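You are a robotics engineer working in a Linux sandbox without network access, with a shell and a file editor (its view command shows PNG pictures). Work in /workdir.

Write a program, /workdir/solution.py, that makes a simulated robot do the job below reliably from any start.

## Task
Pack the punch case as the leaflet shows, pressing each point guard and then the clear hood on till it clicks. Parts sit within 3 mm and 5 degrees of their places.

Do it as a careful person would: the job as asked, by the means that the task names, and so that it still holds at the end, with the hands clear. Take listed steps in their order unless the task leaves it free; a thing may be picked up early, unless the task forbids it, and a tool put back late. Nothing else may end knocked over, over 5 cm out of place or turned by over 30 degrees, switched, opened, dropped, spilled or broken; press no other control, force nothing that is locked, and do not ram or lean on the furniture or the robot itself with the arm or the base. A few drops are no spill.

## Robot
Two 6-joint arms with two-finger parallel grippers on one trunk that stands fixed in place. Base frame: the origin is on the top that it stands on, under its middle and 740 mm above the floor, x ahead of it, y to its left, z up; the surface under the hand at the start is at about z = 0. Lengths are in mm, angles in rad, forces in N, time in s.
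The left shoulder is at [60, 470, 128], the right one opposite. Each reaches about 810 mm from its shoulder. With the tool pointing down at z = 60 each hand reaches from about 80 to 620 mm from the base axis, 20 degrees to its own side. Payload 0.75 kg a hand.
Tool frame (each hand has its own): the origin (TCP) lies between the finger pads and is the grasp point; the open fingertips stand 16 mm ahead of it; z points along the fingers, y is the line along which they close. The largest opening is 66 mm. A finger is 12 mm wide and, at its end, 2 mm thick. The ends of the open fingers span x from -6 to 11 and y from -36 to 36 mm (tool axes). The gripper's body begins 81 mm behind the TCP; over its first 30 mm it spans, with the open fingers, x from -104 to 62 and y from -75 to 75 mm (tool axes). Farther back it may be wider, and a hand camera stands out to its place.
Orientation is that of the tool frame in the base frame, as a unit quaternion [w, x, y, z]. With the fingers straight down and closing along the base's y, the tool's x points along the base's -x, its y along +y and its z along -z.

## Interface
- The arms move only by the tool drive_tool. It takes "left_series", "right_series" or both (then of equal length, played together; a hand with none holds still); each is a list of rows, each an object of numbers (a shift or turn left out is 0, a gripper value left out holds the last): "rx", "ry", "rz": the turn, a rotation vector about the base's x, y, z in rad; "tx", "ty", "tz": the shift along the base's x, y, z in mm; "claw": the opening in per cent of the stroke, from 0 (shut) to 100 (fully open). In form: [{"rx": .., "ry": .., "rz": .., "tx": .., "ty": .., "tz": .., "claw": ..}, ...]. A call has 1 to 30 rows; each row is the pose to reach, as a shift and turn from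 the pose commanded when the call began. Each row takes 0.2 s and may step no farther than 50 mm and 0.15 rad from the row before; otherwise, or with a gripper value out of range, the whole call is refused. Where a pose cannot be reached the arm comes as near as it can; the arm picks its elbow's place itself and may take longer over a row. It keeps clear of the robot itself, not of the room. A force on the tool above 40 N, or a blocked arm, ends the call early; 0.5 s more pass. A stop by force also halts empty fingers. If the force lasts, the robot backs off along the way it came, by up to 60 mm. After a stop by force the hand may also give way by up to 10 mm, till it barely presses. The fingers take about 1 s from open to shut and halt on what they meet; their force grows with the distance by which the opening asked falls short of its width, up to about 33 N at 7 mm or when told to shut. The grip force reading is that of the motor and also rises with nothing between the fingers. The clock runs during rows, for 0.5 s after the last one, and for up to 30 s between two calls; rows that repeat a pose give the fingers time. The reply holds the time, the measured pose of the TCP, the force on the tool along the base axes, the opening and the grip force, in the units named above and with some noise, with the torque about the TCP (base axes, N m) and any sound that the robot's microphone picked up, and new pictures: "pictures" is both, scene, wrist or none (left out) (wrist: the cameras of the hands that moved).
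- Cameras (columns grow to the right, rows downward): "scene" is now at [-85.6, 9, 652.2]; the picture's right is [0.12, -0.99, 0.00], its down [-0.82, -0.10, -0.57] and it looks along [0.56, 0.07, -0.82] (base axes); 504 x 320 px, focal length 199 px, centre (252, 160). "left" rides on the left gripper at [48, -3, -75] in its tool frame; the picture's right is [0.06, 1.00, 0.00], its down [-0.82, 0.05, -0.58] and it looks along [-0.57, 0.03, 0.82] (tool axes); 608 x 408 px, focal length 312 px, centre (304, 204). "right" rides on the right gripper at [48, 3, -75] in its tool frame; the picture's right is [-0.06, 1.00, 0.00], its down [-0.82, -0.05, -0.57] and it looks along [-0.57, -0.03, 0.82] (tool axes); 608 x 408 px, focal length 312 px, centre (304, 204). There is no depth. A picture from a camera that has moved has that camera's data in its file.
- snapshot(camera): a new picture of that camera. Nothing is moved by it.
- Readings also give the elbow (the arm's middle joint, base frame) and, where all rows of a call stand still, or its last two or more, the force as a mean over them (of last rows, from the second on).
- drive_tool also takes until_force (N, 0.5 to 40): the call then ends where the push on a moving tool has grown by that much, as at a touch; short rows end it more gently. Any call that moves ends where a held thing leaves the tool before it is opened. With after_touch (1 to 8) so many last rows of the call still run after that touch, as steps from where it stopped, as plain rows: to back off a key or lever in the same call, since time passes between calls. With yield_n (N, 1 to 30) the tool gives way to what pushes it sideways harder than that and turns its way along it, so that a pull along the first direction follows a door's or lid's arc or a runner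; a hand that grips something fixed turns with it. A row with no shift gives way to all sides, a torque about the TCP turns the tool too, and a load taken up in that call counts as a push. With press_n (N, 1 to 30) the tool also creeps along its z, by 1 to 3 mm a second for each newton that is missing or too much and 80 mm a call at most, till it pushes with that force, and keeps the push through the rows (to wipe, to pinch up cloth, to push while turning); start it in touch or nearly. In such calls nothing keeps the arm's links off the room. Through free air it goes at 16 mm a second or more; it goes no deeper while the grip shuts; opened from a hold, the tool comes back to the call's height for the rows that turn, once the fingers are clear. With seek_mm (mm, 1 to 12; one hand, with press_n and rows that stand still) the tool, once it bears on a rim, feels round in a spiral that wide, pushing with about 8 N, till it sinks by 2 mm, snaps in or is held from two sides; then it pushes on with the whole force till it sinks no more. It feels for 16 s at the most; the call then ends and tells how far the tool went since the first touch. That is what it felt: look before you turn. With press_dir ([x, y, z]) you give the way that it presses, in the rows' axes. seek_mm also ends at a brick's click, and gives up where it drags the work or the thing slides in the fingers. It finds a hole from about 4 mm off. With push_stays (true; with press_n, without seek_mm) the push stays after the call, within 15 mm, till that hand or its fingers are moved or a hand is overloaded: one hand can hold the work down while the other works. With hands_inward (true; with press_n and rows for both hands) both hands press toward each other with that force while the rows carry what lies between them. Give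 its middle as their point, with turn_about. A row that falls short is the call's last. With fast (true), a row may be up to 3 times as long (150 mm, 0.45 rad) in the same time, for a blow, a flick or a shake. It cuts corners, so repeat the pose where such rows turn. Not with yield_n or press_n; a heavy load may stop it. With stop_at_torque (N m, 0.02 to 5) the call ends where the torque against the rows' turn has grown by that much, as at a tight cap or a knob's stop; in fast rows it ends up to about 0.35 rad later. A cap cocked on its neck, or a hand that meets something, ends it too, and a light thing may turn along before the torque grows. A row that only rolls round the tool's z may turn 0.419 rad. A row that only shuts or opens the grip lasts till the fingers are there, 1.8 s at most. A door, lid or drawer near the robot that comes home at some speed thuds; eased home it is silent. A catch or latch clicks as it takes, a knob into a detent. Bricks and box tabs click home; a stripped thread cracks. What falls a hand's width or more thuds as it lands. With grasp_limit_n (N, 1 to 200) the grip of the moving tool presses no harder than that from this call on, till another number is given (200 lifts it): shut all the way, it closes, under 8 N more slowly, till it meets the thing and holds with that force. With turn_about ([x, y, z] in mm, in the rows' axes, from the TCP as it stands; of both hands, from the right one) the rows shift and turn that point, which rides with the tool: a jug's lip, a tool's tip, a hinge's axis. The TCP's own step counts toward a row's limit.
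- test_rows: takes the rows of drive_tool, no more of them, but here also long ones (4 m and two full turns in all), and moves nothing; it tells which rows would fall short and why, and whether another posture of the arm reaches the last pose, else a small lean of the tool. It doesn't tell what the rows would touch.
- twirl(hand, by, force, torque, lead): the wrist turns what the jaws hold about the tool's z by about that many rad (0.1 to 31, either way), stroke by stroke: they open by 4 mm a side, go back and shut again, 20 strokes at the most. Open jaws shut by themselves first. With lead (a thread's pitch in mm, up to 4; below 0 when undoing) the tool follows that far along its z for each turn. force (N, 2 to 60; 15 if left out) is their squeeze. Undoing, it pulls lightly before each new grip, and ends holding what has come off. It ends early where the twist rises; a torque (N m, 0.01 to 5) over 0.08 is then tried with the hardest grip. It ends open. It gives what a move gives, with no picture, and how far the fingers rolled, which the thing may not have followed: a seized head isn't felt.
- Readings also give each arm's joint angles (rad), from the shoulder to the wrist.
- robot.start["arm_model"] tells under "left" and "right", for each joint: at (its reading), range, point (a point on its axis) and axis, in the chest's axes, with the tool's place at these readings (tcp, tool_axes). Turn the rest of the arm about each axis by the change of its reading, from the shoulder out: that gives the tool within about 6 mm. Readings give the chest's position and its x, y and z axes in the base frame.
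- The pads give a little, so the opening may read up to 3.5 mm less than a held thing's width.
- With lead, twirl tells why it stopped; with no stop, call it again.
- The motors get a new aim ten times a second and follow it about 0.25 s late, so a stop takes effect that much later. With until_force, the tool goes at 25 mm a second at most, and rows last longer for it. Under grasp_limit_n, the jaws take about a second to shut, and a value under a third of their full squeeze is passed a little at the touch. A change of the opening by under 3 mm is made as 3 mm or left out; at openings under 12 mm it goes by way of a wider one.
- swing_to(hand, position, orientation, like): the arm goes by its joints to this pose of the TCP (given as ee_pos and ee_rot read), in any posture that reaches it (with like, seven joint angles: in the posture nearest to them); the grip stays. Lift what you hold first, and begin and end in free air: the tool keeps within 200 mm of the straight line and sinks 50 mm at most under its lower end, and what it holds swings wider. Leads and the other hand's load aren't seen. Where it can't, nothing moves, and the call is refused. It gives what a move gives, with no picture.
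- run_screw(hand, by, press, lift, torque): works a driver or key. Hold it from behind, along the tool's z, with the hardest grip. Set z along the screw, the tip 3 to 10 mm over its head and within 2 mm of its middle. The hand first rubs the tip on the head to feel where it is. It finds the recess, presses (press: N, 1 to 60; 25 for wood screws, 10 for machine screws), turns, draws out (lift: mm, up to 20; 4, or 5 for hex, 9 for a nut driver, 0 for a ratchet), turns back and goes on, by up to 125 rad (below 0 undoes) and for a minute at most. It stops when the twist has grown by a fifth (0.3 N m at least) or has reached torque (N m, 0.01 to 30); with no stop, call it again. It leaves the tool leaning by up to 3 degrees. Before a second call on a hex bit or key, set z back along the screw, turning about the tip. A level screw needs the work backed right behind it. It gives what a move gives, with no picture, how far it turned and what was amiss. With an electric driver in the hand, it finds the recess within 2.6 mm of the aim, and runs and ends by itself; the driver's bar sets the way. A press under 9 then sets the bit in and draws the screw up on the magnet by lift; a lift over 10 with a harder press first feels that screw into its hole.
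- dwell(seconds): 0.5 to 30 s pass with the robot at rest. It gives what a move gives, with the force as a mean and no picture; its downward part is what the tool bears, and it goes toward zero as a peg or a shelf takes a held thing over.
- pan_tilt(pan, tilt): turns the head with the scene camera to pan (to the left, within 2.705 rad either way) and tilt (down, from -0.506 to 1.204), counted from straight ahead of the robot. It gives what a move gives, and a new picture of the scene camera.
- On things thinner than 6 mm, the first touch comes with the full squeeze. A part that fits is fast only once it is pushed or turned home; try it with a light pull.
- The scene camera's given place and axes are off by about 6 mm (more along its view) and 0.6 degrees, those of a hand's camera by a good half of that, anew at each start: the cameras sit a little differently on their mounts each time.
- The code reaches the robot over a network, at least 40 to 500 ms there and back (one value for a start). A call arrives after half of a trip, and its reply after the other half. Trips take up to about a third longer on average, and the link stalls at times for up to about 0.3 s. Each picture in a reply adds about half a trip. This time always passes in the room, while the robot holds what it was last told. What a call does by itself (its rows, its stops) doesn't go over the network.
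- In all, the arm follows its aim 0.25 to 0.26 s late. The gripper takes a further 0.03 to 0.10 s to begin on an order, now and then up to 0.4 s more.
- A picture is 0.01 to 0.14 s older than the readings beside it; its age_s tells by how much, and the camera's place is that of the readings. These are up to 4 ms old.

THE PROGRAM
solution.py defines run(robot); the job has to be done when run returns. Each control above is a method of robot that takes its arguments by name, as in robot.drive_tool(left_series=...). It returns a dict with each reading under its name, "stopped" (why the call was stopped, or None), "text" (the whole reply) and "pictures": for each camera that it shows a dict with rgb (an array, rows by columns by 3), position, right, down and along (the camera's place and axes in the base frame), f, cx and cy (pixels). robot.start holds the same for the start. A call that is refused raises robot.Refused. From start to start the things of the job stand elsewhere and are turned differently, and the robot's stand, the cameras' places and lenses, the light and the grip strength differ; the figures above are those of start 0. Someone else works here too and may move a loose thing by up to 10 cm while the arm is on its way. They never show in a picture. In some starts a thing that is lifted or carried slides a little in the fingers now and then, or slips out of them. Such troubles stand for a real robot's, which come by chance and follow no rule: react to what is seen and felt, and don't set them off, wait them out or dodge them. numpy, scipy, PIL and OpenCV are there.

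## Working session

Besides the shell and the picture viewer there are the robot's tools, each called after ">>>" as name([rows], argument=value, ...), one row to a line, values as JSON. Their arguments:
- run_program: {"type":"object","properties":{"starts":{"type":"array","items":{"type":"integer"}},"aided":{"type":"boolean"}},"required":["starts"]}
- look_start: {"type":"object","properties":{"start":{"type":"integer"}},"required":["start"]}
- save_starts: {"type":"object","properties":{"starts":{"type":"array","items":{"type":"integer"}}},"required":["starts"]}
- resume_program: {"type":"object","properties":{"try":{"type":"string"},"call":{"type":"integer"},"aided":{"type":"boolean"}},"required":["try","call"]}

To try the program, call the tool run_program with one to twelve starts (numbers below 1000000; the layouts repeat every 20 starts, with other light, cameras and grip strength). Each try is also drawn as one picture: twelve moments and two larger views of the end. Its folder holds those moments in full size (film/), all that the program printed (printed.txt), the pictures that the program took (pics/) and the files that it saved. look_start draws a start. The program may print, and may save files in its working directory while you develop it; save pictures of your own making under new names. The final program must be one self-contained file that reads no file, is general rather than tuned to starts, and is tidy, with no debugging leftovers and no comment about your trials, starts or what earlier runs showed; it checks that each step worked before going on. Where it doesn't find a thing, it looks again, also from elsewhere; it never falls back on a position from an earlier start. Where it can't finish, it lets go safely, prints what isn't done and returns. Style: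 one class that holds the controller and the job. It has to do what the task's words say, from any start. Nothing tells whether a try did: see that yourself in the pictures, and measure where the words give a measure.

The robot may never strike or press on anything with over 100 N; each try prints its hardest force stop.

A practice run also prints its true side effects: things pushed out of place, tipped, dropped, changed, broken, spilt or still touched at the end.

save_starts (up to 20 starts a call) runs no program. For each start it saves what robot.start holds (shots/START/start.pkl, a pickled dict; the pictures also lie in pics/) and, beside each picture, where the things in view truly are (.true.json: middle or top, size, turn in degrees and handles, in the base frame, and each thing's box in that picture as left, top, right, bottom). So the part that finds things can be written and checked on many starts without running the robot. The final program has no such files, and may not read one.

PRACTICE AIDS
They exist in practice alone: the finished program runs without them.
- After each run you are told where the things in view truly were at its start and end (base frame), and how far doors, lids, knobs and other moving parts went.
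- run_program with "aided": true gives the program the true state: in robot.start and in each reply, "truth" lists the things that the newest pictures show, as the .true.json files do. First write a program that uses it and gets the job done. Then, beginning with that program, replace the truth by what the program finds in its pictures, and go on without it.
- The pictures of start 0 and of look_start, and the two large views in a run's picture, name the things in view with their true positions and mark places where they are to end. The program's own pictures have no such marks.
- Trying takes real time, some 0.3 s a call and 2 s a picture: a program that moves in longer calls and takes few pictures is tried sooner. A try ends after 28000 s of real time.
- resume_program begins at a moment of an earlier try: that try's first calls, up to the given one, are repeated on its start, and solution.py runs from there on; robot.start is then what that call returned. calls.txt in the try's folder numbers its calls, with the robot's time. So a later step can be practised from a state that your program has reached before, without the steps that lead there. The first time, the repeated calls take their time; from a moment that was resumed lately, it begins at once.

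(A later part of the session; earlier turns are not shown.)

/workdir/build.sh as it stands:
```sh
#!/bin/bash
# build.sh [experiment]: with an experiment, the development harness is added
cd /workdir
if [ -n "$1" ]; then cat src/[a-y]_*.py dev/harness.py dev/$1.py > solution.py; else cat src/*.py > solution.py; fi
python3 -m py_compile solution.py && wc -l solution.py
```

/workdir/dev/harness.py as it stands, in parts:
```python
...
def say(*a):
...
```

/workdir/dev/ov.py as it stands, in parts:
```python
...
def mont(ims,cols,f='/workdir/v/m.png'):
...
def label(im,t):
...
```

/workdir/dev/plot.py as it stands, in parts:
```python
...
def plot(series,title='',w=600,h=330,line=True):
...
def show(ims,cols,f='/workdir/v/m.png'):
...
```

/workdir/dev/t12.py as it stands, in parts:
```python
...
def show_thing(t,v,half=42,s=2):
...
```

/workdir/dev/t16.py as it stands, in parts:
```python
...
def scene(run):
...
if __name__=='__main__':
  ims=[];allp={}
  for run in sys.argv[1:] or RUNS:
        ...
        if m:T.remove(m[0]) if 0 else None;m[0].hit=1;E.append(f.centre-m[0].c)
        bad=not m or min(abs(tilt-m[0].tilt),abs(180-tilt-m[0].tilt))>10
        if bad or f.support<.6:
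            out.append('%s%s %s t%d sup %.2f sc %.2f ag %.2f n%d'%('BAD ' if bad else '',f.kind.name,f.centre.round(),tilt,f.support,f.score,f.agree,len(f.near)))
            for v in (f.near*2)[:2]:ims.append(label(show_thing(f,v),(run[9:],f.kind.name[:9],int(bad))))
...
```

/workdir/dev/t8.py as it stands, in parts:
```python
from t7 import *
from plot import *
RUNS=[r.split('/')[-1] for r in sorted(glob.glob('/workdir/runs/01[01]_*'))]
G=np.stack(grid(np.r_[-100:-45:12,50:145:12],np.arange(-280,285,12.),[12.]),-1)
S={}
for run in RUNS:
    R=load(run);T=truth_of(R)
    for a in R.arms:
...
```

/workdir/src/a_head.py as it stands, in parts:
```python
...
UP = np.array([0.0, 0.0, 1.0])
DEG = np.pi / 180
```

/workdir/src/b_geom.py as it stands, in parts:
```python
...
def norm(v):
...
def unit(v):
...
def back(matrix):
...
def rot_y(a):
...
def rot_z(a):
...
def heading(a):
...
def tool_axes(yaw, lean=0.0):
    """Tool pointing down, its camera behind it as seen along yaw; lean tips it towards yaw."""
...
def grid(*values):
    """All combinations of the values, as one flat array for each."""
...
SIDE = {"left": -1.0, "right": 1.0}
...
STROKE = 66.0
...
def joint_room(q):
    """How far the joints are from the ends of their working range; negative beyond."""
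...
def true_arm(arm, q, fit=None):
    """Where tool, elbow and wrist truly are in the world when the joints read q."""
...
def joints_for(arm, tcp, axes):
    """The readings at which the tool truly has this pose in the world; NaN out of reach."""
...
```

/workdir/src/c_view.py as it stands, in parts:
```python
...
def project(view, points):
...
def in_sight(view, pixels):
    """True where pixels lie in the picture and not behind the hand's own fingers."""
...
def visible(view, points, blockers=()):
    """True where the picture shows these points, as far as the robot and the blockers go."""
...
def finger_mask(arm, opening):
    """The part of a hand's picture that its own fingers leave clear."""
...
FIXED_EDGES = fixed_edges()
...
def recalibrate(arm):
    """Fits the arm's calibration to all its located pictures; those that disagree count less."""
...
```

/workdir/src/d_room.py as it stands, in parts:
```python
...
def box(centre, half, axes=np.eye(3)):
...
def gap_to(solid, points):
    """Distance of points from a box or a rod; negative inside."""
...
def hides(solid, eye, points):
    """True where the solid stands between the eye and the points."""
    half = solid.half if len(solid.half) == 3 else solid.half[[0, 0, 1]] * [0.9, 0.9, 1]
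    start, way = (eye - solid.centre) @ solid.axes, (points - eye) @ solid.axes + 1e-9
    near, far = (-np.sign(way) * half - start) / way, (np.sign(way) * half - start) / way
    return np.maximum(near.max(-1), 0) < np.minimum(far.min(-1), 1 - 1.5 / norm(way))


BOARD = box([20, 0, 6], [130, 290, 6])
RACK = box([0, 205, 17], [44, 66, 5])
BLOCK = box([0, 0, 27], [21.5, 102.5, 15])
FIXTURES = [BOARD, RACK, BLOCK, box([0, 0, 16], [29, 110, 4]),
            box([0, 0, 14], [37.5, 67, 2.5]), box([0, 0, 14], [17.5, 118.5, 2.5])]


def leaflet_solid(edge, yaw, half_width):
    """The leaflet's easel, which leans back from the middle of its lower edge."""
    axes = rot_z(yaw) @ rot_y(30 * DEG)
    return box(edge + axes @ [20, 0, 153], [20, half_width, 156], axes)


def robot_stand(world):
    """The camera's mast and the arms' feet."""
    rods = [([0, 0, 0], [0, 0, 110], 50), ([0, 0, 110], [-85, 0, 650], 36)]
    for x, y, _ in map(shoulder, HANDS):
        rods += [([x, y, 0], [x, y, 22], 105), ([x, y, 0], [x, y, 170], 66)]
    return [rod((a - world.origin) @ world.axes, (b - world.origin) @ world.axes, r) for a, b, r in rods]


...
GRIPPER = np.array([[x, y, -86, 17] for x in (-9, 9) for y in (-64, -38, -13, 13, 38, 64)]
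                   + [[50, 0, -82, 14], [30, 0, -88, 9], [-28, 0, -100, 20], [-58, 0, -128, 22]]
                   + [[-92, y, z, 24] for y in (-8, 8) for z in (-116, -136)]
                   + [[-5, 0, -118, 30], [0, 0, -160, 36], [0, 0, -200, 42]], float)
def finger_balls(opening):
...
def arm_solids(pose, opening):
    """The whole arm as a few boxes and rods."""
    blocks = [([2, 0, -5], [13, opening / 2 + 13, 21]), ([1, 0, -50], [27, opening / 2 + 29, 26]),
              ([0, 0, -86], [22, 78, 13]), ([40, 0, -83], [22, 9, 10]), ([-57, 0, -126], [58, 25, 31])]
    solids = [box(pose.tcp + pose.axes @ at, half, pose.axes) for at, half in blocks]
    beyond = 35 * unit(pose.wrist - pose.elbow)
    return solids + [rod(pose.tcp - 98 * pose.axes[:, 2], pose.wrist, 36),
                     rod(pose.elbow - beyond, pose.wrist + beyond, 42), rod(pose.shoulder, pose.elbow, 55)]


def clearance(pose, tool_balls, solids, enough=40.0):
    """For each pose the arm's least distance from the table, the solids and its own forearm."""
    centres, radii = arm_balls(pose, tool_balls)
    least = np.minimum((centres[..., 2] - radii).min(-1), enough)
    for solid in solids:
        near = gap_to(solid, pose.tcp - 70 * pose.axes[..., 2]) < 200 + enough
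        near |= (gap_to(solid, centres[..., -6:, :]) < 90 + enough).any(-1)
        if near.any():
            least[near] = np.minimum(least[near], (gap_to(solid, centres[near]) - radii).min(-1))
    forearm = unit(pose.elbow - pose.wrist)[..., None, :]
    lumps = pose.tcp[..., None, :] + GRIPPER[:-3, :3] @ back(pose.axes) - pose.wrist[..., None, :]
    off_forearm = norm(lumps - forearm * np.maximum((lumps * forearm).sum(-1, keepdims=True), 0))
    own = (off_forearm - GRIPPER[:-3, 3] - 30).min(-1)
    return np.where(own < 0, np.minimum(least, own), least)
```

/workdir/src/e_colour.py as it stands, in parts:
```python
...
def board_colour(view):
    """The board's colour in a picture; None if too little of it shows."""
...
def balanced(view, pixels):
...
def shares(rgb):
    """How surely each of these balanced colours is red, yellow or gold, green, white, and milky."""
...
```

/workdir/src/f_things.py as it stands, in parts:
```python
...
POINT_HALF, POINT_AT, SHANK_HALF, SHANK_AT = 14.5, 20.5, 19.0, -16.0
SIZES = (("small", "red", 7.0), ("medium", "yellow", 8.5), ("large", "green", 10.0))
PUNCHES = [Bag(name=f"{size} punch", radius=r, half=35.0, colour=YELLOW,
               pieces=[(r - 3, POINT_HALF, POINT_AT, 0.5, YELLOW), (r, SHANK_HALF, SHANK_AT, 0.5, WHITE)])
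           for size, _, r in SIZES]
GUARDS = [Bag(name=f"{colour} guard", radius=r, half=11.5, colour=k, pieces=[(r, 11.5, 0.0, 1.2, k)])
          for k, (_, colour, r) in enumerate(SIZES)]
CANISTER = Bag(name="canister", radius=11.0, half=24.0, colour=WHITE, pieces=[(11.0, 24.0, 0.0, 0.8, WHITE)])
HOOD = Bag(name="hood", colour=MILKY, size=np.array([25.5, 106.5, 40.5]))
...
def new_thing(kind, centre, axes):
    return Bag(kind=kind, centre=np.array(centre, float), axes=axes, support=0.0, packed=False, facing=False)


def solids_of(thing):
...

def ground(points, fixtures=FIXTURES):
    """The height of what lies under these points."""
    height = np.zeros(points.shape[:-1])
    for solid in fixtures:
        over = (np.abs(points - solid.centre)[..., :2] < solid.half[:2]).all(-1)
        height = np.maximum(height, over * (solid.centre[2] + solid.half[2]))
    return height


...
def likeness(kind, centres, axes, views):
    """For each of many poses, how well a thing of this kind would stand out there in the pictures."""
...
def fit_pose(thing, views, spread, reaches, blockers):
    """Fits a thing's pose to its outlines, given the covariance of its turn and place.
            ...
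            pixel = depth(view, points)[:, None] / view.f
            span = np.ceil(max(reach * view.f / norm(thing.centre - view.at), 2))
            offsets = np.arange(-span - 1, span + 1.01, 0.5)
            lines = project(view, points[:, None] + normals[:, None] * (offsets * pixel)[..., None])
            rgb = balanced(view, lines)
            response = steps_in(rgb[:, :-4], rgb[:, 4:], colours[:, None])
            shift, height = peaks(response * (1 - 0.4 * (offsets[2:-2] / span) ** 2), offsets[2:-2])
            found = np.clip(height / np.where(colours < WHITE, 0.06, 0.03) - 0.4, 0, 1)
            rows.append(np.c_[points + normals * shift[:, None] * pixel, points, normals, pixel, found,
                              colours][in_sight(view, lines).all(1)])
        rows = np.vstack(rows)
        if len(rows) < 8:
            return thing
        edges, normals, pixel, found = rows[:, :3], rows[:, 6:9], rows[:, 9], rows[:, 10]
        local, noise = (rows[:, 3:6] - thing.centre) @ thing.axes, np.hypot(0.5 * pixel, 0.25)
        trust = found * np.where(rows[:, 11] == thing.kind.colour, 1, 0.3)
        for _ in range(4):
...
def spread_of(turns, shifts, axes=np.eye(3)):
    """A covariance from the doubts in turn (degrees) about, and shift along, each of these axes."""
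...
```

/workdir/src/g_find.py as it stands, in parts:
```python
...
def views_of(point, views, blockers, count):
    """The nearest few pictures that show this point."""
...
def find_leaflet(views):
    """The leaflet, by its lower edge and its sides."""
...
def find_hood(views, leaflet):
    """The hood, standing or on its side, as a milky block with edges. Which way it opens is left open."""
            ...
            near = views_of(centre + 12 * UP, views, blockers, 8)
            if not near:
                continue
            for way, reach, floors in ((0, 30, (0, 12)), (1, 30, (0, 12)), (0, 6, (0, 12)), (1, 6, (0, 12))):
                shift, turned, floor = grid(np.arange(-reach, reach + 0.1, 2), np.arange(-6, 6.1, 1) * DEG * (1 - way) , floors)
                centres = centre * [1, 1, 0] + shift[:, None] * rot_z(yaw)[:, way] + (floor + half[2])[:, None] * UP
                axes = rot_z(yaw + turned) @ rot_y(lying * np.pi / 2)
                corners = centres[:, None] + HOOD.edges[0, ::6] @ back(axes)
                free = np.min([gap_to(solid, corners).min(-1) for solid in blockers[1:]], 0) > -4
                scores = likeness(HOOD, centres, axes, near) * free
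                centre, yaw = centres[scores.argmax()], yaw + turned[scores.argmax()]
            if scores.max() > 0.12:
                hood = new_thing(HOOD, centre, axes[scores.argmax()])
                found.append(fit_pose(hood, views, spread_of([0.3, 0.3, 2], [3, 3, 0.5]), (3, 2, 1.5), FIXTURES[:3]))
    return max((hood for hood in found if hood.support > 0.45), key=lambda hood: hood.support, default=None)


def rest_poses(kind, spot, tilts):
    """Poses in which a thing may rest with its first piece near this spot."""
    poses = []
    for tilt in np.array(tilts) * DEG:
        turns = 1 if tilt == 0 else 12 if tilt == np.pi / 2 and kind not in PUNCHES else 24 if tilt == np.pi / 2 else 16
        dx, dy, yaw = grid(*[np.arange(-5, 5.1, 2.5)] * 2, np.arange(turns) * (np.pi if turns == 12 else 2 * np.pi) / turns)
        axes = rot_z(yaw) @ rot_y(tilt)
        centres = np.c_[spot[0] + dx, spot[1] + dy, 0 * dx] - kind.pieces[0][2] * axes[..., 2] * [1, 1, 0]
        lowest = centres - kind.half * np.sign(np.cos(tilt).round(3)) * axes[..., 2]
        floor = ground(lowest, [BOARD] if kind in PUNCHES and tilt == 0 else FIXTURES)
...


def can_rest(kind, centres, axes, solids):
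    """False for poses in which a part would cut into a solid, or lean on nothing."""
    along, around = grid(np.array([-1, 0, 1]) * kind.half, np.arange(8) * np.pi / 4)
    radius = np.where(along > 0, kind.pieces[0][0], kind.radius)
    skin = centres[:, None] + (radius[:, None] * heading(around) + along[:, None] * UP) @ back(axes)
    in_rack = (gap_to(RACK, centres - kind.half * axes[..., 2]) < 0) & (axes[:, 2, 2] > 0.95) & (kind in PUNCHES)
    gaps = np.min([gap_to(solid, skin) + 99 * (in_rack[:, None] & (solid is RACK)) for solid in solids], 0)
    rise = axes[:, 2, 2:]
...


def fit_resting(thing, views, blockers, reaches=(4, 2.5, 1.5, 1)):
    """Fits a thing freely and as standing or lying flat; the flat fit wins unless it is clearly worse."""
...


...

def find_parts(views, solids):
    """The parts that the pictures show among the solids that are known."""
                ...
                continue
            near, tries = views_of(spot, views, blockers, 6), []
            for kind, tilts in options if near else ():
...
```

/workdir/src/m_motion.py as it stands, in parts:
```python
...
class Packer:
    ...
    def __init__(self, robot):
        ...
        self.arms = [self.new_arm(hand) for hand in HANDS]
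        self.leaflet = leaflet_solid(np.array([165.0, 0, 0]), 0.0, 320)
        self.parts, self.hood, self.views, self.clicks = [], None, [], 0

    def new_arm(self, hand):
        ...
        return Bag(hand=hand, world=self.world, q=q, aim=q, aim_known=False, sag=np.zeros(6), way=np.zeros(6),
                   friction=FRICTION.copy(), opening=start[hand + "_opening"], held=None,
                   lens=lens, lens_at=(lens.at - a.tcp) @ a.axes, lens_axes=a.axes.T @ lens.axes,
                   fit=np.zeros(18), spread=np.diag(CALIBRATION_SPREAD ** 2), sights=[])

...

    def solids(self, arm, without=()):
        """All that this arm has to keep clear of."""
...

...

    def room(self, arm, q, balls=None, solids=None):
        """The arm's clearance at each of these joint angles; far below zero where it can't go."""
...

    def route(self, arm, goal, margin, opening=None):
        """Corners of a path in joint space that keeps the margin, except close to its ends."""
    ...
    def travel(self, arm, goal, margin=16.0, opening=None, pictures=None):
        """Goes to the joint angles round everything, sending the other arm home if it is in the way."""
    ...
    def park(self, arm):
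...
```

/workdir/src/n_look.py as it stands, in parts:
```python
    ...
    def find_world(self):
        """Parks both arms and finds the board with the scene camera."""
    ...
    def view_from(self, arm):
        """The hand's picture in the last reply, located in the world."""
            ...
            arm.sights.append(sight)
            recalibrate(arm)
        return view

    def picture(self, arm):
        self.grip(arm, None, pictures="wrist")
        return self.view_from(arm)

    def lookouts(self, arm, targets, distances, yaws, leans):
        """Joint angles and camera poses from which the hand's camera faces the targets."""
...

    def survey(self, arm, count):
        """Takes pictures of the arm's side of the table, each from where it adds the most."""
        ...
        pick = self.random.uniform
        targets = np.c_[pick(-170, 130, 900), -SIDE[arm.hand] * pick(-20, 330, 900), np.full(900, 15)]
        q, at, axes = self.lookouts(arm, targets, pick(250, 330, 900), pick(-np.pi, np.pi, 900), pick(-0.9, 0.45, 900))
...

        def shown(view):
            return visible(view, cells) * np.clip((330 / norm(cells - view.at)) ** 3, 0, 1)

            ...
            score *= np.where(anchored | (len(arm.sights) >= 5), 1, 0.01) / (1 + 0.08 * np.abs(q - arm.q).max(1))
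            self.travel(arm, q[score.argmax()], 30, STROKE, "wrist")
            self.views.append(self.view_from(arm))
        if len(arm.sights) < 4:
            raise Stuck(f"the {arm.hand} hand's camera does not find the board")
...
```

```bash
cd /workdir && python3 - <<'E'
s=open('src/g_find.py').read()
a=s.index("def rest_poses");b=s.index("def can_rest")
s=s[:a]+'''def rest_poses(kind, spot, tilt):
    """Poses in which a part may rest at this tilt, with its first piece near the spot."""
    yaws = np.arange(0, 1 if tilt == 0 else 180 if tilt == 90 and kind not in PUNCHES else 360, 15) * DEG
    dx, dy, yaw = grid(*[np.arange(-7.5, 7.6, 2.5)] * 2, yaws)
    axes = rot_z(yaw) @ rot_y(tilt * DEG)
    centres = np.c_[spot[0] + dx, spot[1] + dy, 0 * dx] - kind.pieces[0][2] * axes[..., 2] * [1, 1, 0]
    below = centres - (0 < tilt < 90) * kind.half * axes[..., 2]
    floor = ground(below, [BOARD] if kind in PUNCHES and tilt == 0 else FIXTURES)
    centres[:, 2] = floor + kind.half * np.cos(tilt * DEG) + kind.radius * np.sin(tilt * DEG)
    return centres, axes


'''+s[b:]
a=s.index("def fit_resting");b=s.index("def find_parts")
s=s[:a]+'''def identify(spot, options, views, solids):
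    """The part, of these kinds at these tilts, that best explains the pictures near a spot; or None."""
    views, tries = views_of(spot, views, solids, 6), []
    near = [solid for solid in solids if gap_to(solid, spot) < 90]
    for kind, tilt in options if views else ():
        centres, axes = rest_poses(kind, spot, tilt)
        able = can_rest(kind, centres, axes, near + [BOARD])
        scores = likeness(kind, centres[able], axes[able], views[:4]) if able.any() else np.zeros(1)
        if scores.max() > 0.15:
            part, flat = new_thing(kind, centres[able][scores.argmax()], axes[able][scores.argmax()]), tilt in (0, 90)
            fit_pose(part, views, spread_of([0.4, 0.4, 10], [4, 4, 0.7]) if flat else spread_of(12, 4), (4, 2.5, 1.5, 1), solids)
            if can_rest(kind, part.centre[None], part.axes[None], near + [BOARD])[0]:
                part.support -= 0.06 * (not flat)
                part.score = scores.max(); part.near = views; part.tries = tries
                tries.append(part)
    return max((part for part in tries if part.support > 0.35), key=lambda part: part.support, default=None)


def rests(kinds, *tilts):
    return [(kind, tilt) for kind in kinds for tilt in tilts]


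# What to look for in each colour at each height over the ground, and at which tilts it may rest.
LAYERS = [(RED, 9, rests(GUARDS[:1], 0, 50, 90)), (GREEN, 11, rests(GUARDS[2:], 0, 50, 90)),
          (YELLOW, 55, rests(PUNCHES, 0)), (YELLOW, 10, rests(GUARDS[1:2], 0, 50, 90) + rests(PUNCHES, 90)),
          (WHITE, 20, rests([CANISTER], 0, 60, 90))]


'''+s[b:]
a=s.index("            near, tries = views_of(spot, views, blockers, 6), []")
s=s[:a]+'''            part = identify(spot, options, views, blockers)
            if part:
                part.agree = agree[i, j]
                found.append(part)
    return found
'''
open('src/g_find.py','w').write(s)
E
cd dev; sed -i "s/f.score,f.agree,len(f.near)))/f.score,f.agree,len(f.near))+str([(t.kind.name[:3],int(np.degrees(angle(t.axes[:,2],UP))),round(float(t.support),2)) for t in f.tries]))/" t16.py; time python3 t16.py
```

```text
010_start1 16 t 7.8 maxerr [0.28 0.47 0.98] MISSED []
   BAD canister [ 26. 253.  46.] t0 sup 0.44 sc 0.49 ag 0.50 n6[('can', 0, 0.44), ('can', 49, 0.27), ('can', 90, 0.4)]
   BAD canister [ 168. -100.   11.] t89 sup 0.40 sc 0.26 ag 0.45 n4[('can', 0, 0.38), ('can', 89, 0.4)]
   BAD canister [-290.  394.   11.] t89 sup 0.35 sc 0.23 ag 0.45 n2[('can', 0, 0.31), ('can', 89, 0.35)]
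010_start15 17 t 6.3 maxerr [0.4  0.89 1.11] MISSED []
   BAD red guard [-0. 59. 49.] t89 sup 0.35 sc 0.34 ag 0.41 n6[('red', 0, 0.3), ('red', 89, 0.35)]
   BAD canister [174. 182.  11.] t90 sup 0.43 sc 0.21 ag 0.59 n5[('can', 0, 0.3), ('can', 65, 0.37), ('can', 90, 0.43)]
   BAD canister [175.  67.  11.] t90 sup 0.48 sc 0.25 ag 0.56 n4[('can', 0, 0.25), ('can', 60, 0.26), ('can', 90, 0.48)]
   BAD canister [174. 119.  11.] t90 sup 0.37 sc 0.22 ag 0.52 n5[('can', 0, 0.34), ('can', 90, 0.37)]
010_start9 18 t 5.8 maxerr [0.55 0.63 0.83] MISSED []
   BAD medium punch [-1. 22. 50.] t90 sup 0.36 sc 0.17 ag 0.30 n6[('sma', 90, 0.36), ('med', 90, 0.36), ('lar', 89, 0.36)]
   BAD canister [ 11. 257.  33.] t89 sup 0.37 sc 0.45 ag 0.62 n6[('can', 0, 0.16), ('can', 89, 0.37)]
   BAD canister [ 181. -169.   10.] t90 sup 0.40 sc 0.18 ag 0.59 n6[('can', 0, 0.31), ('can', 90, 0.4)]
   BAD canister [179.   8.  11.] t90 sup 0.46 sc 0.30 ag 0.56 n2[('can', 0, 0.35), ('can', 90, 0.46)]
   BAD canister [180. 132.  11.] t90 sup 0.42 sc 0.27 ag 0.52 n2[('can', 0, 0.31), ('can', 62, 0.19), ('can', 90, 0.42)]
011_start0 15 t 6.7 maxerr [0.29 0.35 1.24] MISSED [('silica gel canister', array([ 173., -113.,   20.]))]
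   BAD red guard [ 0. 87. 49.] t90 sup 0.37 sc 0.18 ag 0.33 n6[('red', 0, 0.25), ('red', 90, 0.37)]
   BAD canister [ 160. -113.   24.] t0 sup 0.44 sc 0.37 ag 0.68 n5[('can', 0, 0.44), ('can', 63, 0.41)]
   BAD canister [ 180. -150.   11.] t89 sup 0.40 sc 0.27 ag 0.52 n5[('can', 0, 0.28), ('can', 89, 0.4)]
011_start11 19 t 6.1 maxerr [0.57 0.5  1.11] MISSED []
   BAD red guard [ 1. 87. 48.] t89 sup 0.36 sc 0.31 ag 0.46 n6[('red', 0, 0.23), ('red', 89, 0.36)]
   BAD canister [176. -56.  11.] t90 sup 0.57 sc 0.39 ag 0.63 n3[('can', 0, 0.39), ('can', 90, 0.57)]
   BAD canister [181.  52.  11.] t89 sup 0.49 sc 0.32 ag 0.57 n4[('can', 0, 0.33), ('can', 62, 0.25), ('can', 89, 0.49)]
   BAD canister [185. 112.  22.] t57 sup 0.36 sc 0.43 ag 0.53 n4[('can', 0, 0.28), ('can', 57, 0.36)]
   BAD canister [180. -87.  11.] t89 sup 0.37 sc 0.21 ag 0.52 n6[('can', 89, 0.37)]
   BAD canister [177. 171.  11.] t89 sup 0.37 sc 0.23 ag 0.48 n6[('can', 0, 0.29), ('can', 66, 0.32), ('can', 89, 0.37)]
011_start13 13 t 5.7 maxerr [1.35 0.71 1.07] MISSED []
   green guard [ 162. -113.   11.] t0 sup 0.54 sc 0.26 ag 0.79 n3[('gre', 0, 0.54), ('gre', 54, 0.38), ('gre', 89, 0.39)]
011_start14 18 t 6.4 maxerr [0.71 0.2  1.14] MISSED [('large order punch', array([ 75., 332.,  10.]))]
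   medium punch [-25. 253.  47.] t0 sup 0.46 sc 0.28 ag 0.39 n6[('sma', 0, 0.33), ('med', 0, 0.46), ('lar', 0, 0.32)]
   BAD small punch [ 71. 332.   7.] t89 sup 0.62 sc 0.40 ag 0.60 n5[('yel', 0, 0.2), ('yel', 90, 0.39), ('sma', 89, 0.62), ('med', 89, 0.55), ('lar', 89, 0.55)]
   BAD yellow guard [ 148. -198.   15.] t34 sup 0.48 sc 0.25 ag 0.35 n6[('yel', 0, 0.22), ('yel', 34, 0.48), ('yel', 89, 0.36), ('sma', 89, 0.24)]
   BAD medium punch [ -1. -20.  51.] t89 sup 0.35 sc 0.17 ag 0.35 n6[('sma', 90, 0.32), ('med', 89, 0.35), ('lar', 90, 0.34)]
   BAD large punch [ 0.  8. 51.] t90 sup 0.36 sc 0.22 ag 0.34 n6[('yel', 90, 0.28), ('sma', 90, 0.3), ('med', 90, 0.36), ('lar', 90, 0.36)]
   BAD canister [177. 207.  11.] t90 sup 0.35 sc 0.21 ag 0.56 n4[('can', 0, 0.24), ('can', 90, 0.35)]
   BAD canister [13. 80. 53.] t90 sup 0.45 sc 0.34 ag 0.49 n6[('can', 0, 0.35), ('can', 90, 0.45)]
011_start18 13 t 5.4 maxerr [0.66 0.36 0.96] MISSED []
   
011_start3 13 t 5.6 maxerr [0.69 1.44 1.15] MISSED []
   
011_start8 19 t 6.0 maxerr [0.15 0.64 1.1 ] MISSED []
   BAD red guard [ 0. 87. 49.] t90 sup 0.35 sc 0.31 ag 0.37 n6[('red', 0, 0.26), ('red', 90, 0.35)]
   BAD yellow guard [ 0. 31. 50.] t90 sup 0.37 sc 0.24 ag 0.41 n6[('yel', 0, 0.33), ('yel', 90, 0.37), ('sma', 89, 0.34), ('med', 90, 0.31), ('lar', 90, 0.32)]
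   BAD yellow guard [-0.  7. 50.] t90 sup 0.38 sc 0.20 ag 0.40 n6[('yel', 0, 0.25), ('yel', 90, 0.38), ('sma', 90, 0.33), ('med', 90, 0.29), ('lar', 89, 0.29)]
   BAD canister [ 173. -145.   11.] t90 sup 0.38 sc 0.21 ag 0.52 n4[('can', 0, 0.18), ('can', 90, 0.38)]
   BAD canister [179. 183.  11.] t90 sup 0.37 sc 0.24 ag 0.51 n5[('can', 0, 0.27), ('can', 90, 0.37)]
   BAD canister [173. -90.  11.] t89 sup 0.39 sc 0.19 ag 0.51 n5[('can', 0, 0.28), ('can', 59, 0.27), ('can', 89, 0.39)]
real	1m3.530s
user	1m3.273s
sys	0m0.414s
```

```bash
cd /workdir/dev; cat > t17.py <<'E'
from t16 import *
ims=[]
for run,spot,opt in (('011_start0',[173,-113,20],rests([CANISTER],60)),('011_start14',[55,332,10],rests(PUNCHES[2:],90)),('011_start14',[-26,253,68],rests(PUNCHES[1:2],0)),('011_start13',[163,-113,12],rests(GUARDS[2:],0))):
    R,L,H=scene(run);S=FIXTURES[:4]+solids_of(L)+solids_of(H)
    if 'large' in opt[0][0].name:spot=max([[55,332,10],[95,332,10]],key=lambda s:getattr(identify(np.array(s,float),opt,R.shots,S),'support',0))
    f=identify(np.array(spot,float),opt,R.shots,S);print(f.centre,f.axes[:,2],f.support)
    for v in (f.near*2)[:4]:ims.append(label(show_thing(f,v,50,3),(run[9:],int(norm(v.at-f.centre)))))
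mont(ims,4)
E
python3 t17.py
```

```text
[ 172.87 -113.42   20.79] [ 0.87 -0.01  0.48] 0.6847424322298308Traceback (most recent call last):
  File "/workdir/dev/t17.py", line 6, in <module>
    f=identify(np.array(spot,float),opt,R.shots,S);print(f.centre,f.axes[:,2],f.support)
                                                         ^^^^^^^^
AttributeError: 'NoneType' object has no attribute 'centre'
```

```bash
cd /workdir/dev; sed -i "s/    if 'large' in opt.*//; s/\[55,332,10\]/[54,332,10]/; s/    f=identify(np.array(spot,float),opt,R.shots,S);print/    f=identify(np.array(spot,float),opt,R.shots,S) or identify(np.array([95,332,10.]),opt,R.shots,S) or identify(np.array(spot,float),rests(PUNCHES[:1],90),R.shots,S);print/" t17.py; python3 t17.py
```

```text
[ 172.87 -113.42   20.79] [ 0.87 -0.01  0.48] 0.6847424322298308Traceback (most recent call last):
  File "/workdir/dev/t17.py", line 6, in <module>
    f=identify(np.array(spot,float),opt,R.shots,S) or identify(np.array([95,332,10.]),opt,R.shots,S) or identify(np.array(spot,float),rests(PUNCHES[:1],90),R.shots,S);print(f.centre,f.axes[:,2],f.support)
                                                                                                                                                                             ^^^^^^^^
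AttributeError: 'NoneType' object has no attribute 'centre'
```

```bash
cd /workdir/dev; cat > t17.py <<'E'
from t16 import *
ims=[]
R,L,H=scene('011_start14');S=FIXTURES[:4]+solids_of(L)+solids_of(H)
F=[f for f in find_parts(R.shots,S) if norm(f.centre-[75,332,10])<12][0]
for f in F.tries[-3::2]:
    print(f.centre,f.axes[:,2],f.support)
    for v in (f.near*2)[:4]:ims.append(label(show_thing(f,v,50,3),(int(norm(v.at-f.centre)))))
for run,spot,opt in (('011_start14',[-26,253,68],rests(PUNCHES[1:2],0)),('011_start13',[163,-113,12],rests(GUARDS[2:],0))):
    R,L,H=scene(run);S=FIXTURES[:4]+solids_of(L)+solids_of(H)
    f=identify(np.array(spot,float),opt,R.shots,S);print(f.centre,f.axes[:,2],f.support)
    for v in (f.near*2)[:4]:ims.append(label(show_thing(f,v,50,3),(run[9:],int(norm(v.at-f.centre)))))
mont(ims,4)
E
python3 t17.py
```

```text
[ 71.49 331.74   7.49] [0.04 1.   0.  ] 0.6208358784535994
[ 74.29 331.13  10.06] [0.03 1.   0.  ] 0.5545040786915313
[-25.42 253.08  47.1 ] [-0.  0.  1.] 0.4501199376560118
[ 161.64 -112.94   11.08] [ 0. -0.  1.] 0.5404087239510514
```

View /workdir/v/m.png

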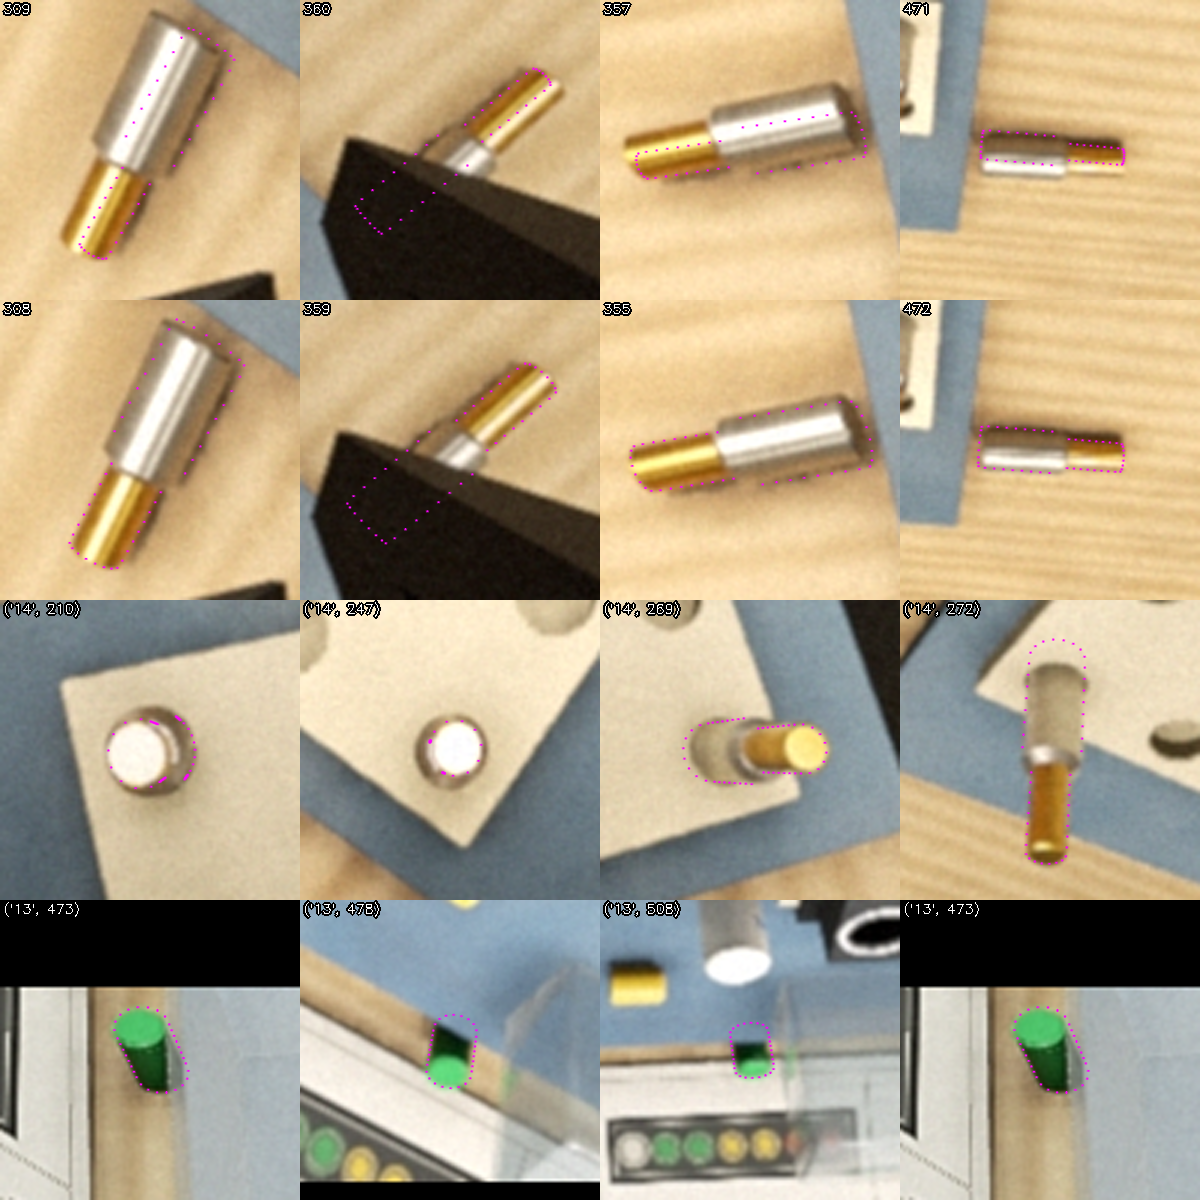

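```bash
cd /workdir && python3 - <<'E'
s=open('src/f_things.py').read()
s=s.replace('''            rows.append(np.c_[points + normals * shift''','''            if thing.kind.colour < WHITE:
                beyond = balanced(view, project(view, points + normals * np.maximum(3.5, 3 * pixel)))
                found *= 1 - 0.7 * shares(beyond)[:, thing.kind.colour] * (colours < WHITE)
            rows.append(np.c_[points + normals * shift''')
s=s.replace("(r, SHANK_HALF, SHANK_AT, 0.5, WHITE)","(r, SHANK_HALF, SHANK_AT, 1.5, WHITE)")
s+='''

def hollowness(part, views, blockers):
    """How much darker than its rim the middle of a part's lower end is, and of its upper end.

    Also gives for each end how well the pictures show it; 1 is well enough.
    """
    ring = heading(np.arange(12) * np.pi / 6) @ part.axes.T
    dark, shown = np.zeros(2), np.zeros(2)
    for end, way in enumerate((-1, 1)):
        middle = part.centre + way * part.kind.half * part.axes[:, 2]
        for view in views:
            facing = way * unit(view.at - middle) @ part.axes[:, 2]
            points = middle + ring * np.array([0.25 * part.kind.radius, part.kind.radius - 1.8])[:, None, None]
            if facing > 0.25 and visible(view, points, blockers).mean(1).min() > 0.6:
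                inner, rim = np.median(balanced(view, project(view, points)).max(-1), 1) + 0.03
                weight = (facing * part.kind.radius * view.f / norm(view.at - middle) / 7) ** 2
                dark[end], shown[end] = dark[end] + weight * np.log(rim / inner), shown[end] + weight
    return dark / np.maximum(shown, 1e-6), shown
'''
open('src/f_things.py','w').write(s)
s=open('src/g_find.py').read()
s=s.replace("grid(*[np.arange(-7.5, 7.6, 2.5)] * 2, yaws)","grid(*[np.arange(-15, 15.1, 3) if kind is CANISTER else np.arange(-7.5, 7.6, 2.5)] * 2, yaws)")
s=s.replace('''            if part:
                part.agree''','''            if part and part.support > (0.6 if gap_to(BLOCK, part.centre) < 13 else 0.5 if colour == WHITE else 0.38):
                part.agree''')
open('src/g_find.py','w').write(s)
E
cd dev; python3 - <<'E'
s=open('t16.py').read()
s=s.replace("        bad=not m","        if m and f.kind not in PUNCHES:HO.append((f.kind.name[0],tilt,*np.ravel(hollowness(f,R.shots,FIXTURES[:3]+solids_of(H)))))\n        bad=not m").replace("ims=[];allp={}","ims=[];allp={};HO=[]")
s+='''  from plot import *
  S=[]
  for k in 'rgyc':
    A=np.array([h[1:] for h in HO if h[0]==k]);S.append((np.minimum(A[:,3:].ravel(),6),A[:,1:3].ravel()))
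  B=np.array([h[1:] for h in HO if min(h[4:])>.3]);show([plot(S,'dark vs shown rgyc',600,400,False),plot([(B[:,1],B[:,2])],'both',600,400,False)],2)
'''
open('t16.py','w').write(s)
E
time python3 t16.py
```

```text
010_start1 13 t 7.0 maxerr [0.29 0.47 0.96] MISSED []
   
010_start15 13 t 7.2 maxerr [0.4  0.89 1.04] MISSED []
   
010_start9 13 t 6.5 maxerr [0.55 0.63 0.83] MISSED []
   
011_start0 13 t 7.6 maxerr [0.29 0.49 1.21] MISSED []
   
011_start11 13 t 7.1 maxerr [0.57 0.5  1.04] MISSED []
   
011_start13 13 t 6.7 maxerr [1.35 0.71 1.06] MISSED []
   green guard [ 162. -113.   11.] t0 sup 0.54 sc 0.26 ag 0.79 n3[('gre', 0, 0.54), ('gre', 54, 0.38), ('gre', 89, 0.39)]
011_start14 15 t 8.1 maxerr [0.68 0.2  1.13] MISSED [('large order punch', array([ 75., 332.,  10.]))]
   medium punch [-25. 253.  47.] t0 sup 0.46 sc 0.29 ag 0.39 n6[('sma', 0, 0.33), ('med', 0, 0.46), ('lar', 0, 0.33)]
   BAD small punch [ 72. 332.   7.] t89 sup 0.58 sc 0.40 ag 0.60 n5[('yel', 0, 0.2), ('yel', 90, 0.33), ('sma', 89, 0.58), ('med', 89, 0.51), ('lar', 89, 0.56)]
   BAD yellow guard [ 148. -198.   15.] t33 sup 0.47 sc 0.25 ag 0.35 n6[('yel', 0, 0.24), ('yel', 33, 0.47), ('yel', 89, 0.34), ('sma', 89, 0.24)]
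   BAD canister [ 26. 253.  46.] t0 sup 0.50 sc 0.47 ag 0.60 n6[('can', 0, 0.5), ('can', 89, 0.35)]
011_start18 13 t 6.4 maxerr [0.65 0.36 0.96] MISSED []
   
011_start3 13 t 6.7 maxerr [0.69 1.44 1.17] MISSED []
   
011_start8 13 t 7.5 maxerr [0.15 0.64 1.01] MISSED []
   
real	1m11.652s
user	1m11.598s
sys	0m0.248s
```

View /workdir/v/m.png

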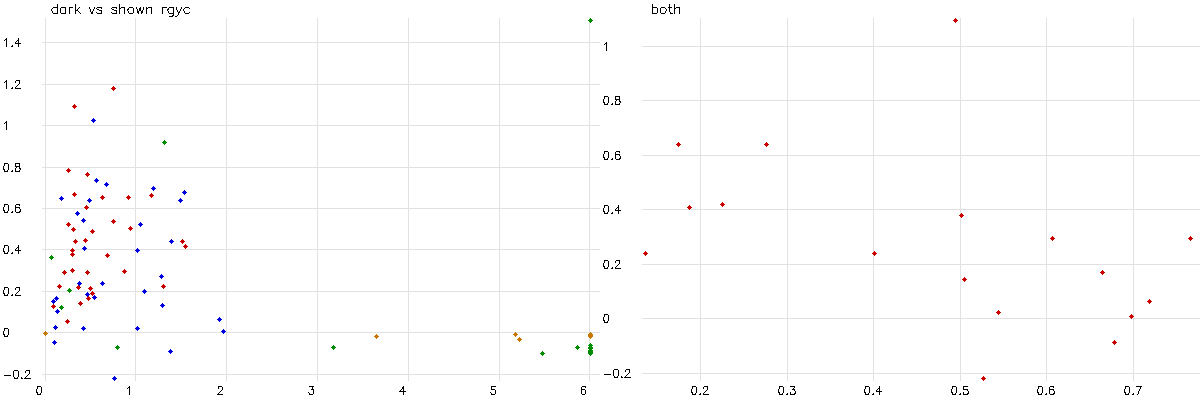

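```bash
cd /workdir && python3 - <<'E'
import re
s=open('src/d_room.py').read()
s=s.replace('''BOARD = box([20''','''TABLE = box([0, 0, -50], [1000, 1000, 50])
BOARD = box([20''').replace('''FIXTURES = [BOARD, RACK, BLOCK, box([0, 0, 16], [29, 110, 4]),
            box([0, 0, 14], [37.5, 67, 2.5]), box([0, 0, 14], [17.5, 118.5, 2.5])]''','''FLOORS = [TABLE, BOARD]
FIXTURES = FLOORS + [RACK, BLOCK, box([0, 0, 16], [29, 110, 4]),
                     box([0, 0, 14], [37.5, 67, 2.5]), box([0, 0, 14], [17.5, 118.5, 2.5])]''')
a=s.index("def leaflet_solid");b=s.index("def robot_stand");s=s[:a]+s[b:]
s=s.replace('''    blocks = [([2, 0, -5], [13, opening / 2 + 13, 21]), ([1, 0, -50], [27, opening / 2 + 29, 26]),
              ([0, 0, -86], [22, 78, 13]), ([40, 0, -83], [22, 9, 10]), ([-57, 0, -126], [58, 25, 31])]
''','''    blocks = [([0, 0, -86], [22, 78, 13]), ([40, 0, -83], [22, 9, 10]), ([-57, 0, -126], [58, 25, 31])]
    for side in (-1, 1):
        blocks += [([x, side * (opening / 2 + y), z], half) for x, y, z, half in
                   ((3, 5, 7, [9, 4.5, 9.5]), (0, 11, -16, [17, 10, 14]), (1, 17, -52, [27, 13, 22]))]
''')
s=s.replace("least distance from the table, the solids and its own forearm","least distance from the solids and from its own forearm")
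s=s.replace("    least = np.minimum((centres[..., 2] - radii).min(-1), enough)\n","    least = np.full(centres.shape[:-2], enough)\n")
s=s.replace('''def clearance(pose, tool_balls, solids, enough=40.0):''','''def clearance(pose, tool_balls, solids, enough=40.0):''')
s=s.replace('''        near = gap_to(solid, pose.tcp - 70 * pose.axes[..., 2]) < 200 + enough
        near |= (gap_to(solid, centres[..., -6:, :]) < 90 + enough).any(-1)
''','''        near = gap_to(solid, middle) < span + enough
        near |= (gap_to(solid, centres[..., -6:, :]) < 50 + enough).any(-1)
''').replace('''    for solid in solids:
        near =''','''    middle, span = pose.tcp - 90 * pose.axes[..., 2], (norm(tool_balls[:, :3] + 90 * UP) + tool_balls[:, 3]).max()
    for solid in solids:
        near =''')
open('src/d_room.py','w').write(s)
s=open('src/g_find.py').read()
s=s.replace("FIXTURES[:3]","FIXTURES").replace("for solid in blockers[1:]]","for solid in blockers[2:]]").replace("near + [BOARD]","near")
s=s.replace("if gap_to(solid, spot) < 90]","if gap_to(solid, spot) < 90 or solid is TABLE]")
open('src/g_find.py','w').write(s)
s=open('src/f_things.py').read()
s=s.replace("radius=r, half=35.0,","radius=r, half=35.0, grip_at=-3.0,").replace("half=11.5, colour","half=11.5, grip_at=1.0, colour").replace("half=24.0,","half=24.0, grip_at=11.0,")
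s=s.replace('''def ground(points''','''def held_balls(kind, centre, axes):
    """Balls that cover a thing at this pose in the tool's frame."""
    if kind is HOOD:
        middles, radius = np.stack(grid((-16, 16), np.linspace(-97, 97, 9), (-31, 0, 31)), -1), 11.0
    else:
        middles, radius = np.linspace(-1, 1, 5)[:, None] * (kind.half - 0.8 * kind.radius) * UP, kind.radius + 1
    return np.c_[centre + middles @ axes.T, np.full(len(middles), radius)]


def ground(points''')
s=s.replace("support=0.0, packed=False, facing=False)","support=0.0, facing=kind in PUNCHES, failures=0)")
open('src/f_things.py','w').write(s)
s=open('src/m_motion.py').read()
s=s.replace('''        self.leaflet = leaflet_solid(np.array([165.0, 0, 0]), 0.0, 320)
        self.parts, self.hood, self.views, self.clicks = [], None, [], 0
''','''        self.leaflet, self.hood, self.loose, self.packed = None, None, [], {}
        self.views, self.clicks = [], 0
''').replace('held=None,\n','held=None, hold=None,\n                   gain=np.ones(3, np.float32), board_colours=[],\n')
a=s.index("    def solids(self");b=s.index("    def room(")
s=s[:a]+'''    def scenery(self, *without):
        """All solids but the arms, what they hold, and these things."""
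        without += tuple(arm.held for arm in self.arms)
        things = [self.leaflet, self.hood, *self.loose, *self.packed.values()]
        solids = FIXTURES + robot_stand(self.world) + ([] if self.leaflet else [BACK_OF_TABLE])
        return solids + [solid for thing in things if thing and not any(thing is other for other in without)
                         for solid in solids_of(thing)]

    def solids(self, arm, *without):
        """All that this arm has to keep clear of."""
        other = self.other(arm)
        solids = self.scenery(*without) + arm_solids(true_arm(other, other.q), other.opening)
        return solids + (solids_of(self.in_hand(other)) if other.held else [])

    def in_hand(self, arm):
        """The held thing, at the pose that the arm now gives it."""
        now = true_arm(arm, arm.q)
        arm.held.centre, arm.held.axes = now.tcp + now.axes @ arm.hold.centre, now.axes @ arm.hold.axes
        return arm.held

    def balls(self, arm, opening=None):
        """The balls that cover the hand and what it holds."""
        balls = [finger_balls(arm.opening if opening is None else opening), GRIPPER]
        return np.vstack(balls + ([held_balls(arm.held.kind, arm.hold.centre, arm.hold.axes)] if arm.held else []))

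'''+s[b:]
open('src/m_motion.py','w').write(s)
s=open('src/d_room.py').read()
s=s.replace('''FLOORS = [''','''BACK_OF_TABLE = box([260, 0, 125], [20, 320, 156], rot_y(30 * DEG))
FLOORS = [''')
open('src/d_room.py','w').write(s)
s=open('src/n_look.py').read()
s=s.replace('''            recalibrate(arm)
        return view
''','''            recalibrate(arm)
            colour = board_colour(view)
            if colour is not None:
                arm.board_colours.append(colour)
                arm.gain = np.float32(BOARD_COLOUR / np.median(arm.board_colours, 0))
        return view
''')
a=s.index("    def lookouts");b=s.index("    def survey")
s=s[:a]+'''    def lookouts(self, arm, targets, distances, margin):
        """Postures, with their camera poses, from which the hand's camera has the targets in view."""
        pick, count = self.random.uniform, len(targets)
        axes = tool_axes(pick(-np.pi, np.pi, count), pick(-0.9, 0.7, count))
        sights = axes @ rot_y(-pick(0.35, 0.85, count))
        at = targets - pick(*distances, count)[:, None] * sights[..., 2]
        q = joints_for(arm, at - axes @ arm.lens_at, axes)
        able = joint_room(q) > 0.05
        able[able] = self.room(arm, q[able], self.balls(arm, STROKE)) > margin
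        clear = finger_mask(arm, STROKE)
        return q[able], [Bag(**{**vars(arm.lens), "at": a, "axes": b, "clear": clear})
                         for a, b in zip(at[able], axes[able] @ arm.lens_axes)]

    def look_from(self, arm, q):
        self.travel(arm, q, 22, STROKE, "wrist")
        return self.view_from(arm)

    def vantages(self, arm, thing, distances, merit, margin=22):
        """Postures from which the camera shows the thing, with the worth of each, the best first."""
        q, lenses = self.lookouts(arm, np.tile(thing.centre, (1500, 1)), distances, margin)
        if not lenses:
            return []
        eyes = np.array([lens.at for lens in lenses])
        points = thing.centre + skin_of(thing.kind) @ thing.axes.T
        blockers = self.solids(arm, thing)
        hidden = np.any([hides(solid, eyes[:, None], points) for solid in blockers], 0)
        shown = (np.array([in_sight(lens, project(lens, points)) for lens in lenses]) & ~hidden).mean(1)
        anchors = np.array([min(in_sight(lens, project(lens, FIXED_EDGES[0][::4])).sum() / 30, 1) for lens in lenses])
        worth = shown ** 2 * merit(eyes) * (1 + 0.3 * anchors) / (1 + 0.06 * np.abs(q - arm.q).max(1))
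        return [(worth[k], arm, q[k]) for k in np.argsort(-worth)[:4]]

    def look_at(self, arms, thing, distances, merit):
        """A picture of the thing from the best place that one of these arms can get to; or None."""
        options = [option for arm in arms for option in self.vantages(arm, thing, distances, merit)]
        for worth, arm, q in sorted(options, key=lambda option: -option[0]):
            if worth > 0.01 and self.route(arm, q, 22, STROKE):
                return self.look_from(arm, q)
        return None

'''+s[b:]
a=s.index("        targets = np.c_[pick(-170");b=s.index("        def shown(view)")
s=s[:a]+'''        targets = np.c_[pick(-170, 170, 1500), -SIDE[arm.hand] * pick(-20, 330, 1500), np.full(1500, 15)]
        q, lenses = self.lookouts(arm, targets, (250, 330), 38)
        axes, screens = np.array([lens.axes for lens in lenses]), solids_of(self.hood) if self.hood else []

'''+s[b:]
s=s.replace("return visible(view, cells) *","return visible(view, cells, screens) *").replace('''            self.travel(arm, q[score.argmax()], 30, STROKE, "wrist")
            self.views.append(self.view_from(arm))
''','''            self.views.append(self.look_from(arm, q[score.argmax()]))
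''')
open('src/n_look.py','w').write(s)
s=open('src/d_room.py').read()
s=s.replace('''    start, way = (eye - solid.centre) @ solid.axes, (points - eye) @ solid.axes + 1e-9''','''    start, way = (eye - solid.centre) @ solid.axes, (points - eye) @ solid.axes + 1e-9''')
open('src/d_room.py','w').write(s)
s=open('src/f_things.py').read()
s=s.replace('''def held_balls(''','''def skin_of(kind):
    """A few points spread over a thing's surface, in its own axes."""
    if kind is HOOD:
        return np.stack(grid((-1, 1), (-1, -0.4, 0.4, 1), (-1, 1)), -1) * HOOD.size
    along, around = grid(np.array([-1, 0, 1]) * kind.half, np.arange(8) * np.pi / 4)
    return np.where(along > 0, kind.pieces[0][0], kind.radius)[:, None] * heading(around) + along[:, None] * UP


def held_balls(''')
open('src/f_things.py','w').write(s)
s=open('src/g_find.py').read()
a=s.index("    along, around = grid(np.array([-1, 0, 1])");b=s.index("    in_rack =")
s=s[:a]+"    along, skin = skin_of(kind)[:, 2], centres[:, None] + skin_of(kind) @ back(axes)\n"+s[b:]
open('src/g_find.py','w').write(s)
E
cat > dev/x_close.py <<'E'
def experiment(p):
    p.find_world()
    for arm in p.arms:
        p.survey(arm, 8); p.park(arm)
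    p.leaflet = find_leaflet(p.views); p.hood = find_hood(p.views, p.leaflet)
    p.loose = find_parts(p.views, p.scenery())
    say([(t.kind.name, t.centre, round(t.support, 2)) for t in p.loose])
    for t in p.loose:
        if t.kind in PUNCHES[:2] and abs(t.centre[0] - 26) < 3: continue
        for way in (1, -1):
            a = t.axes[:, 2] * way
            if a[2] < -0.9: a = unit(np.array([0, -np.sign(t.centre[1]), 0.5]))
            v = p.look_at(p.arms, t, (120, 190), lambda eyes: np.clip(unit(eyes - t.centre) @ a, 0, 0.8) ** 2 * (150 / norm(eyes - t.centre)))
            if v: p.marks.append((len(p.shots) - 1, t.kind.name, t.centre, t.axes, way))
            say(t.kind.name, way, v and (v.at - t.centre))
E
./build.sh x_close
```

```text
1387 solution.py
```

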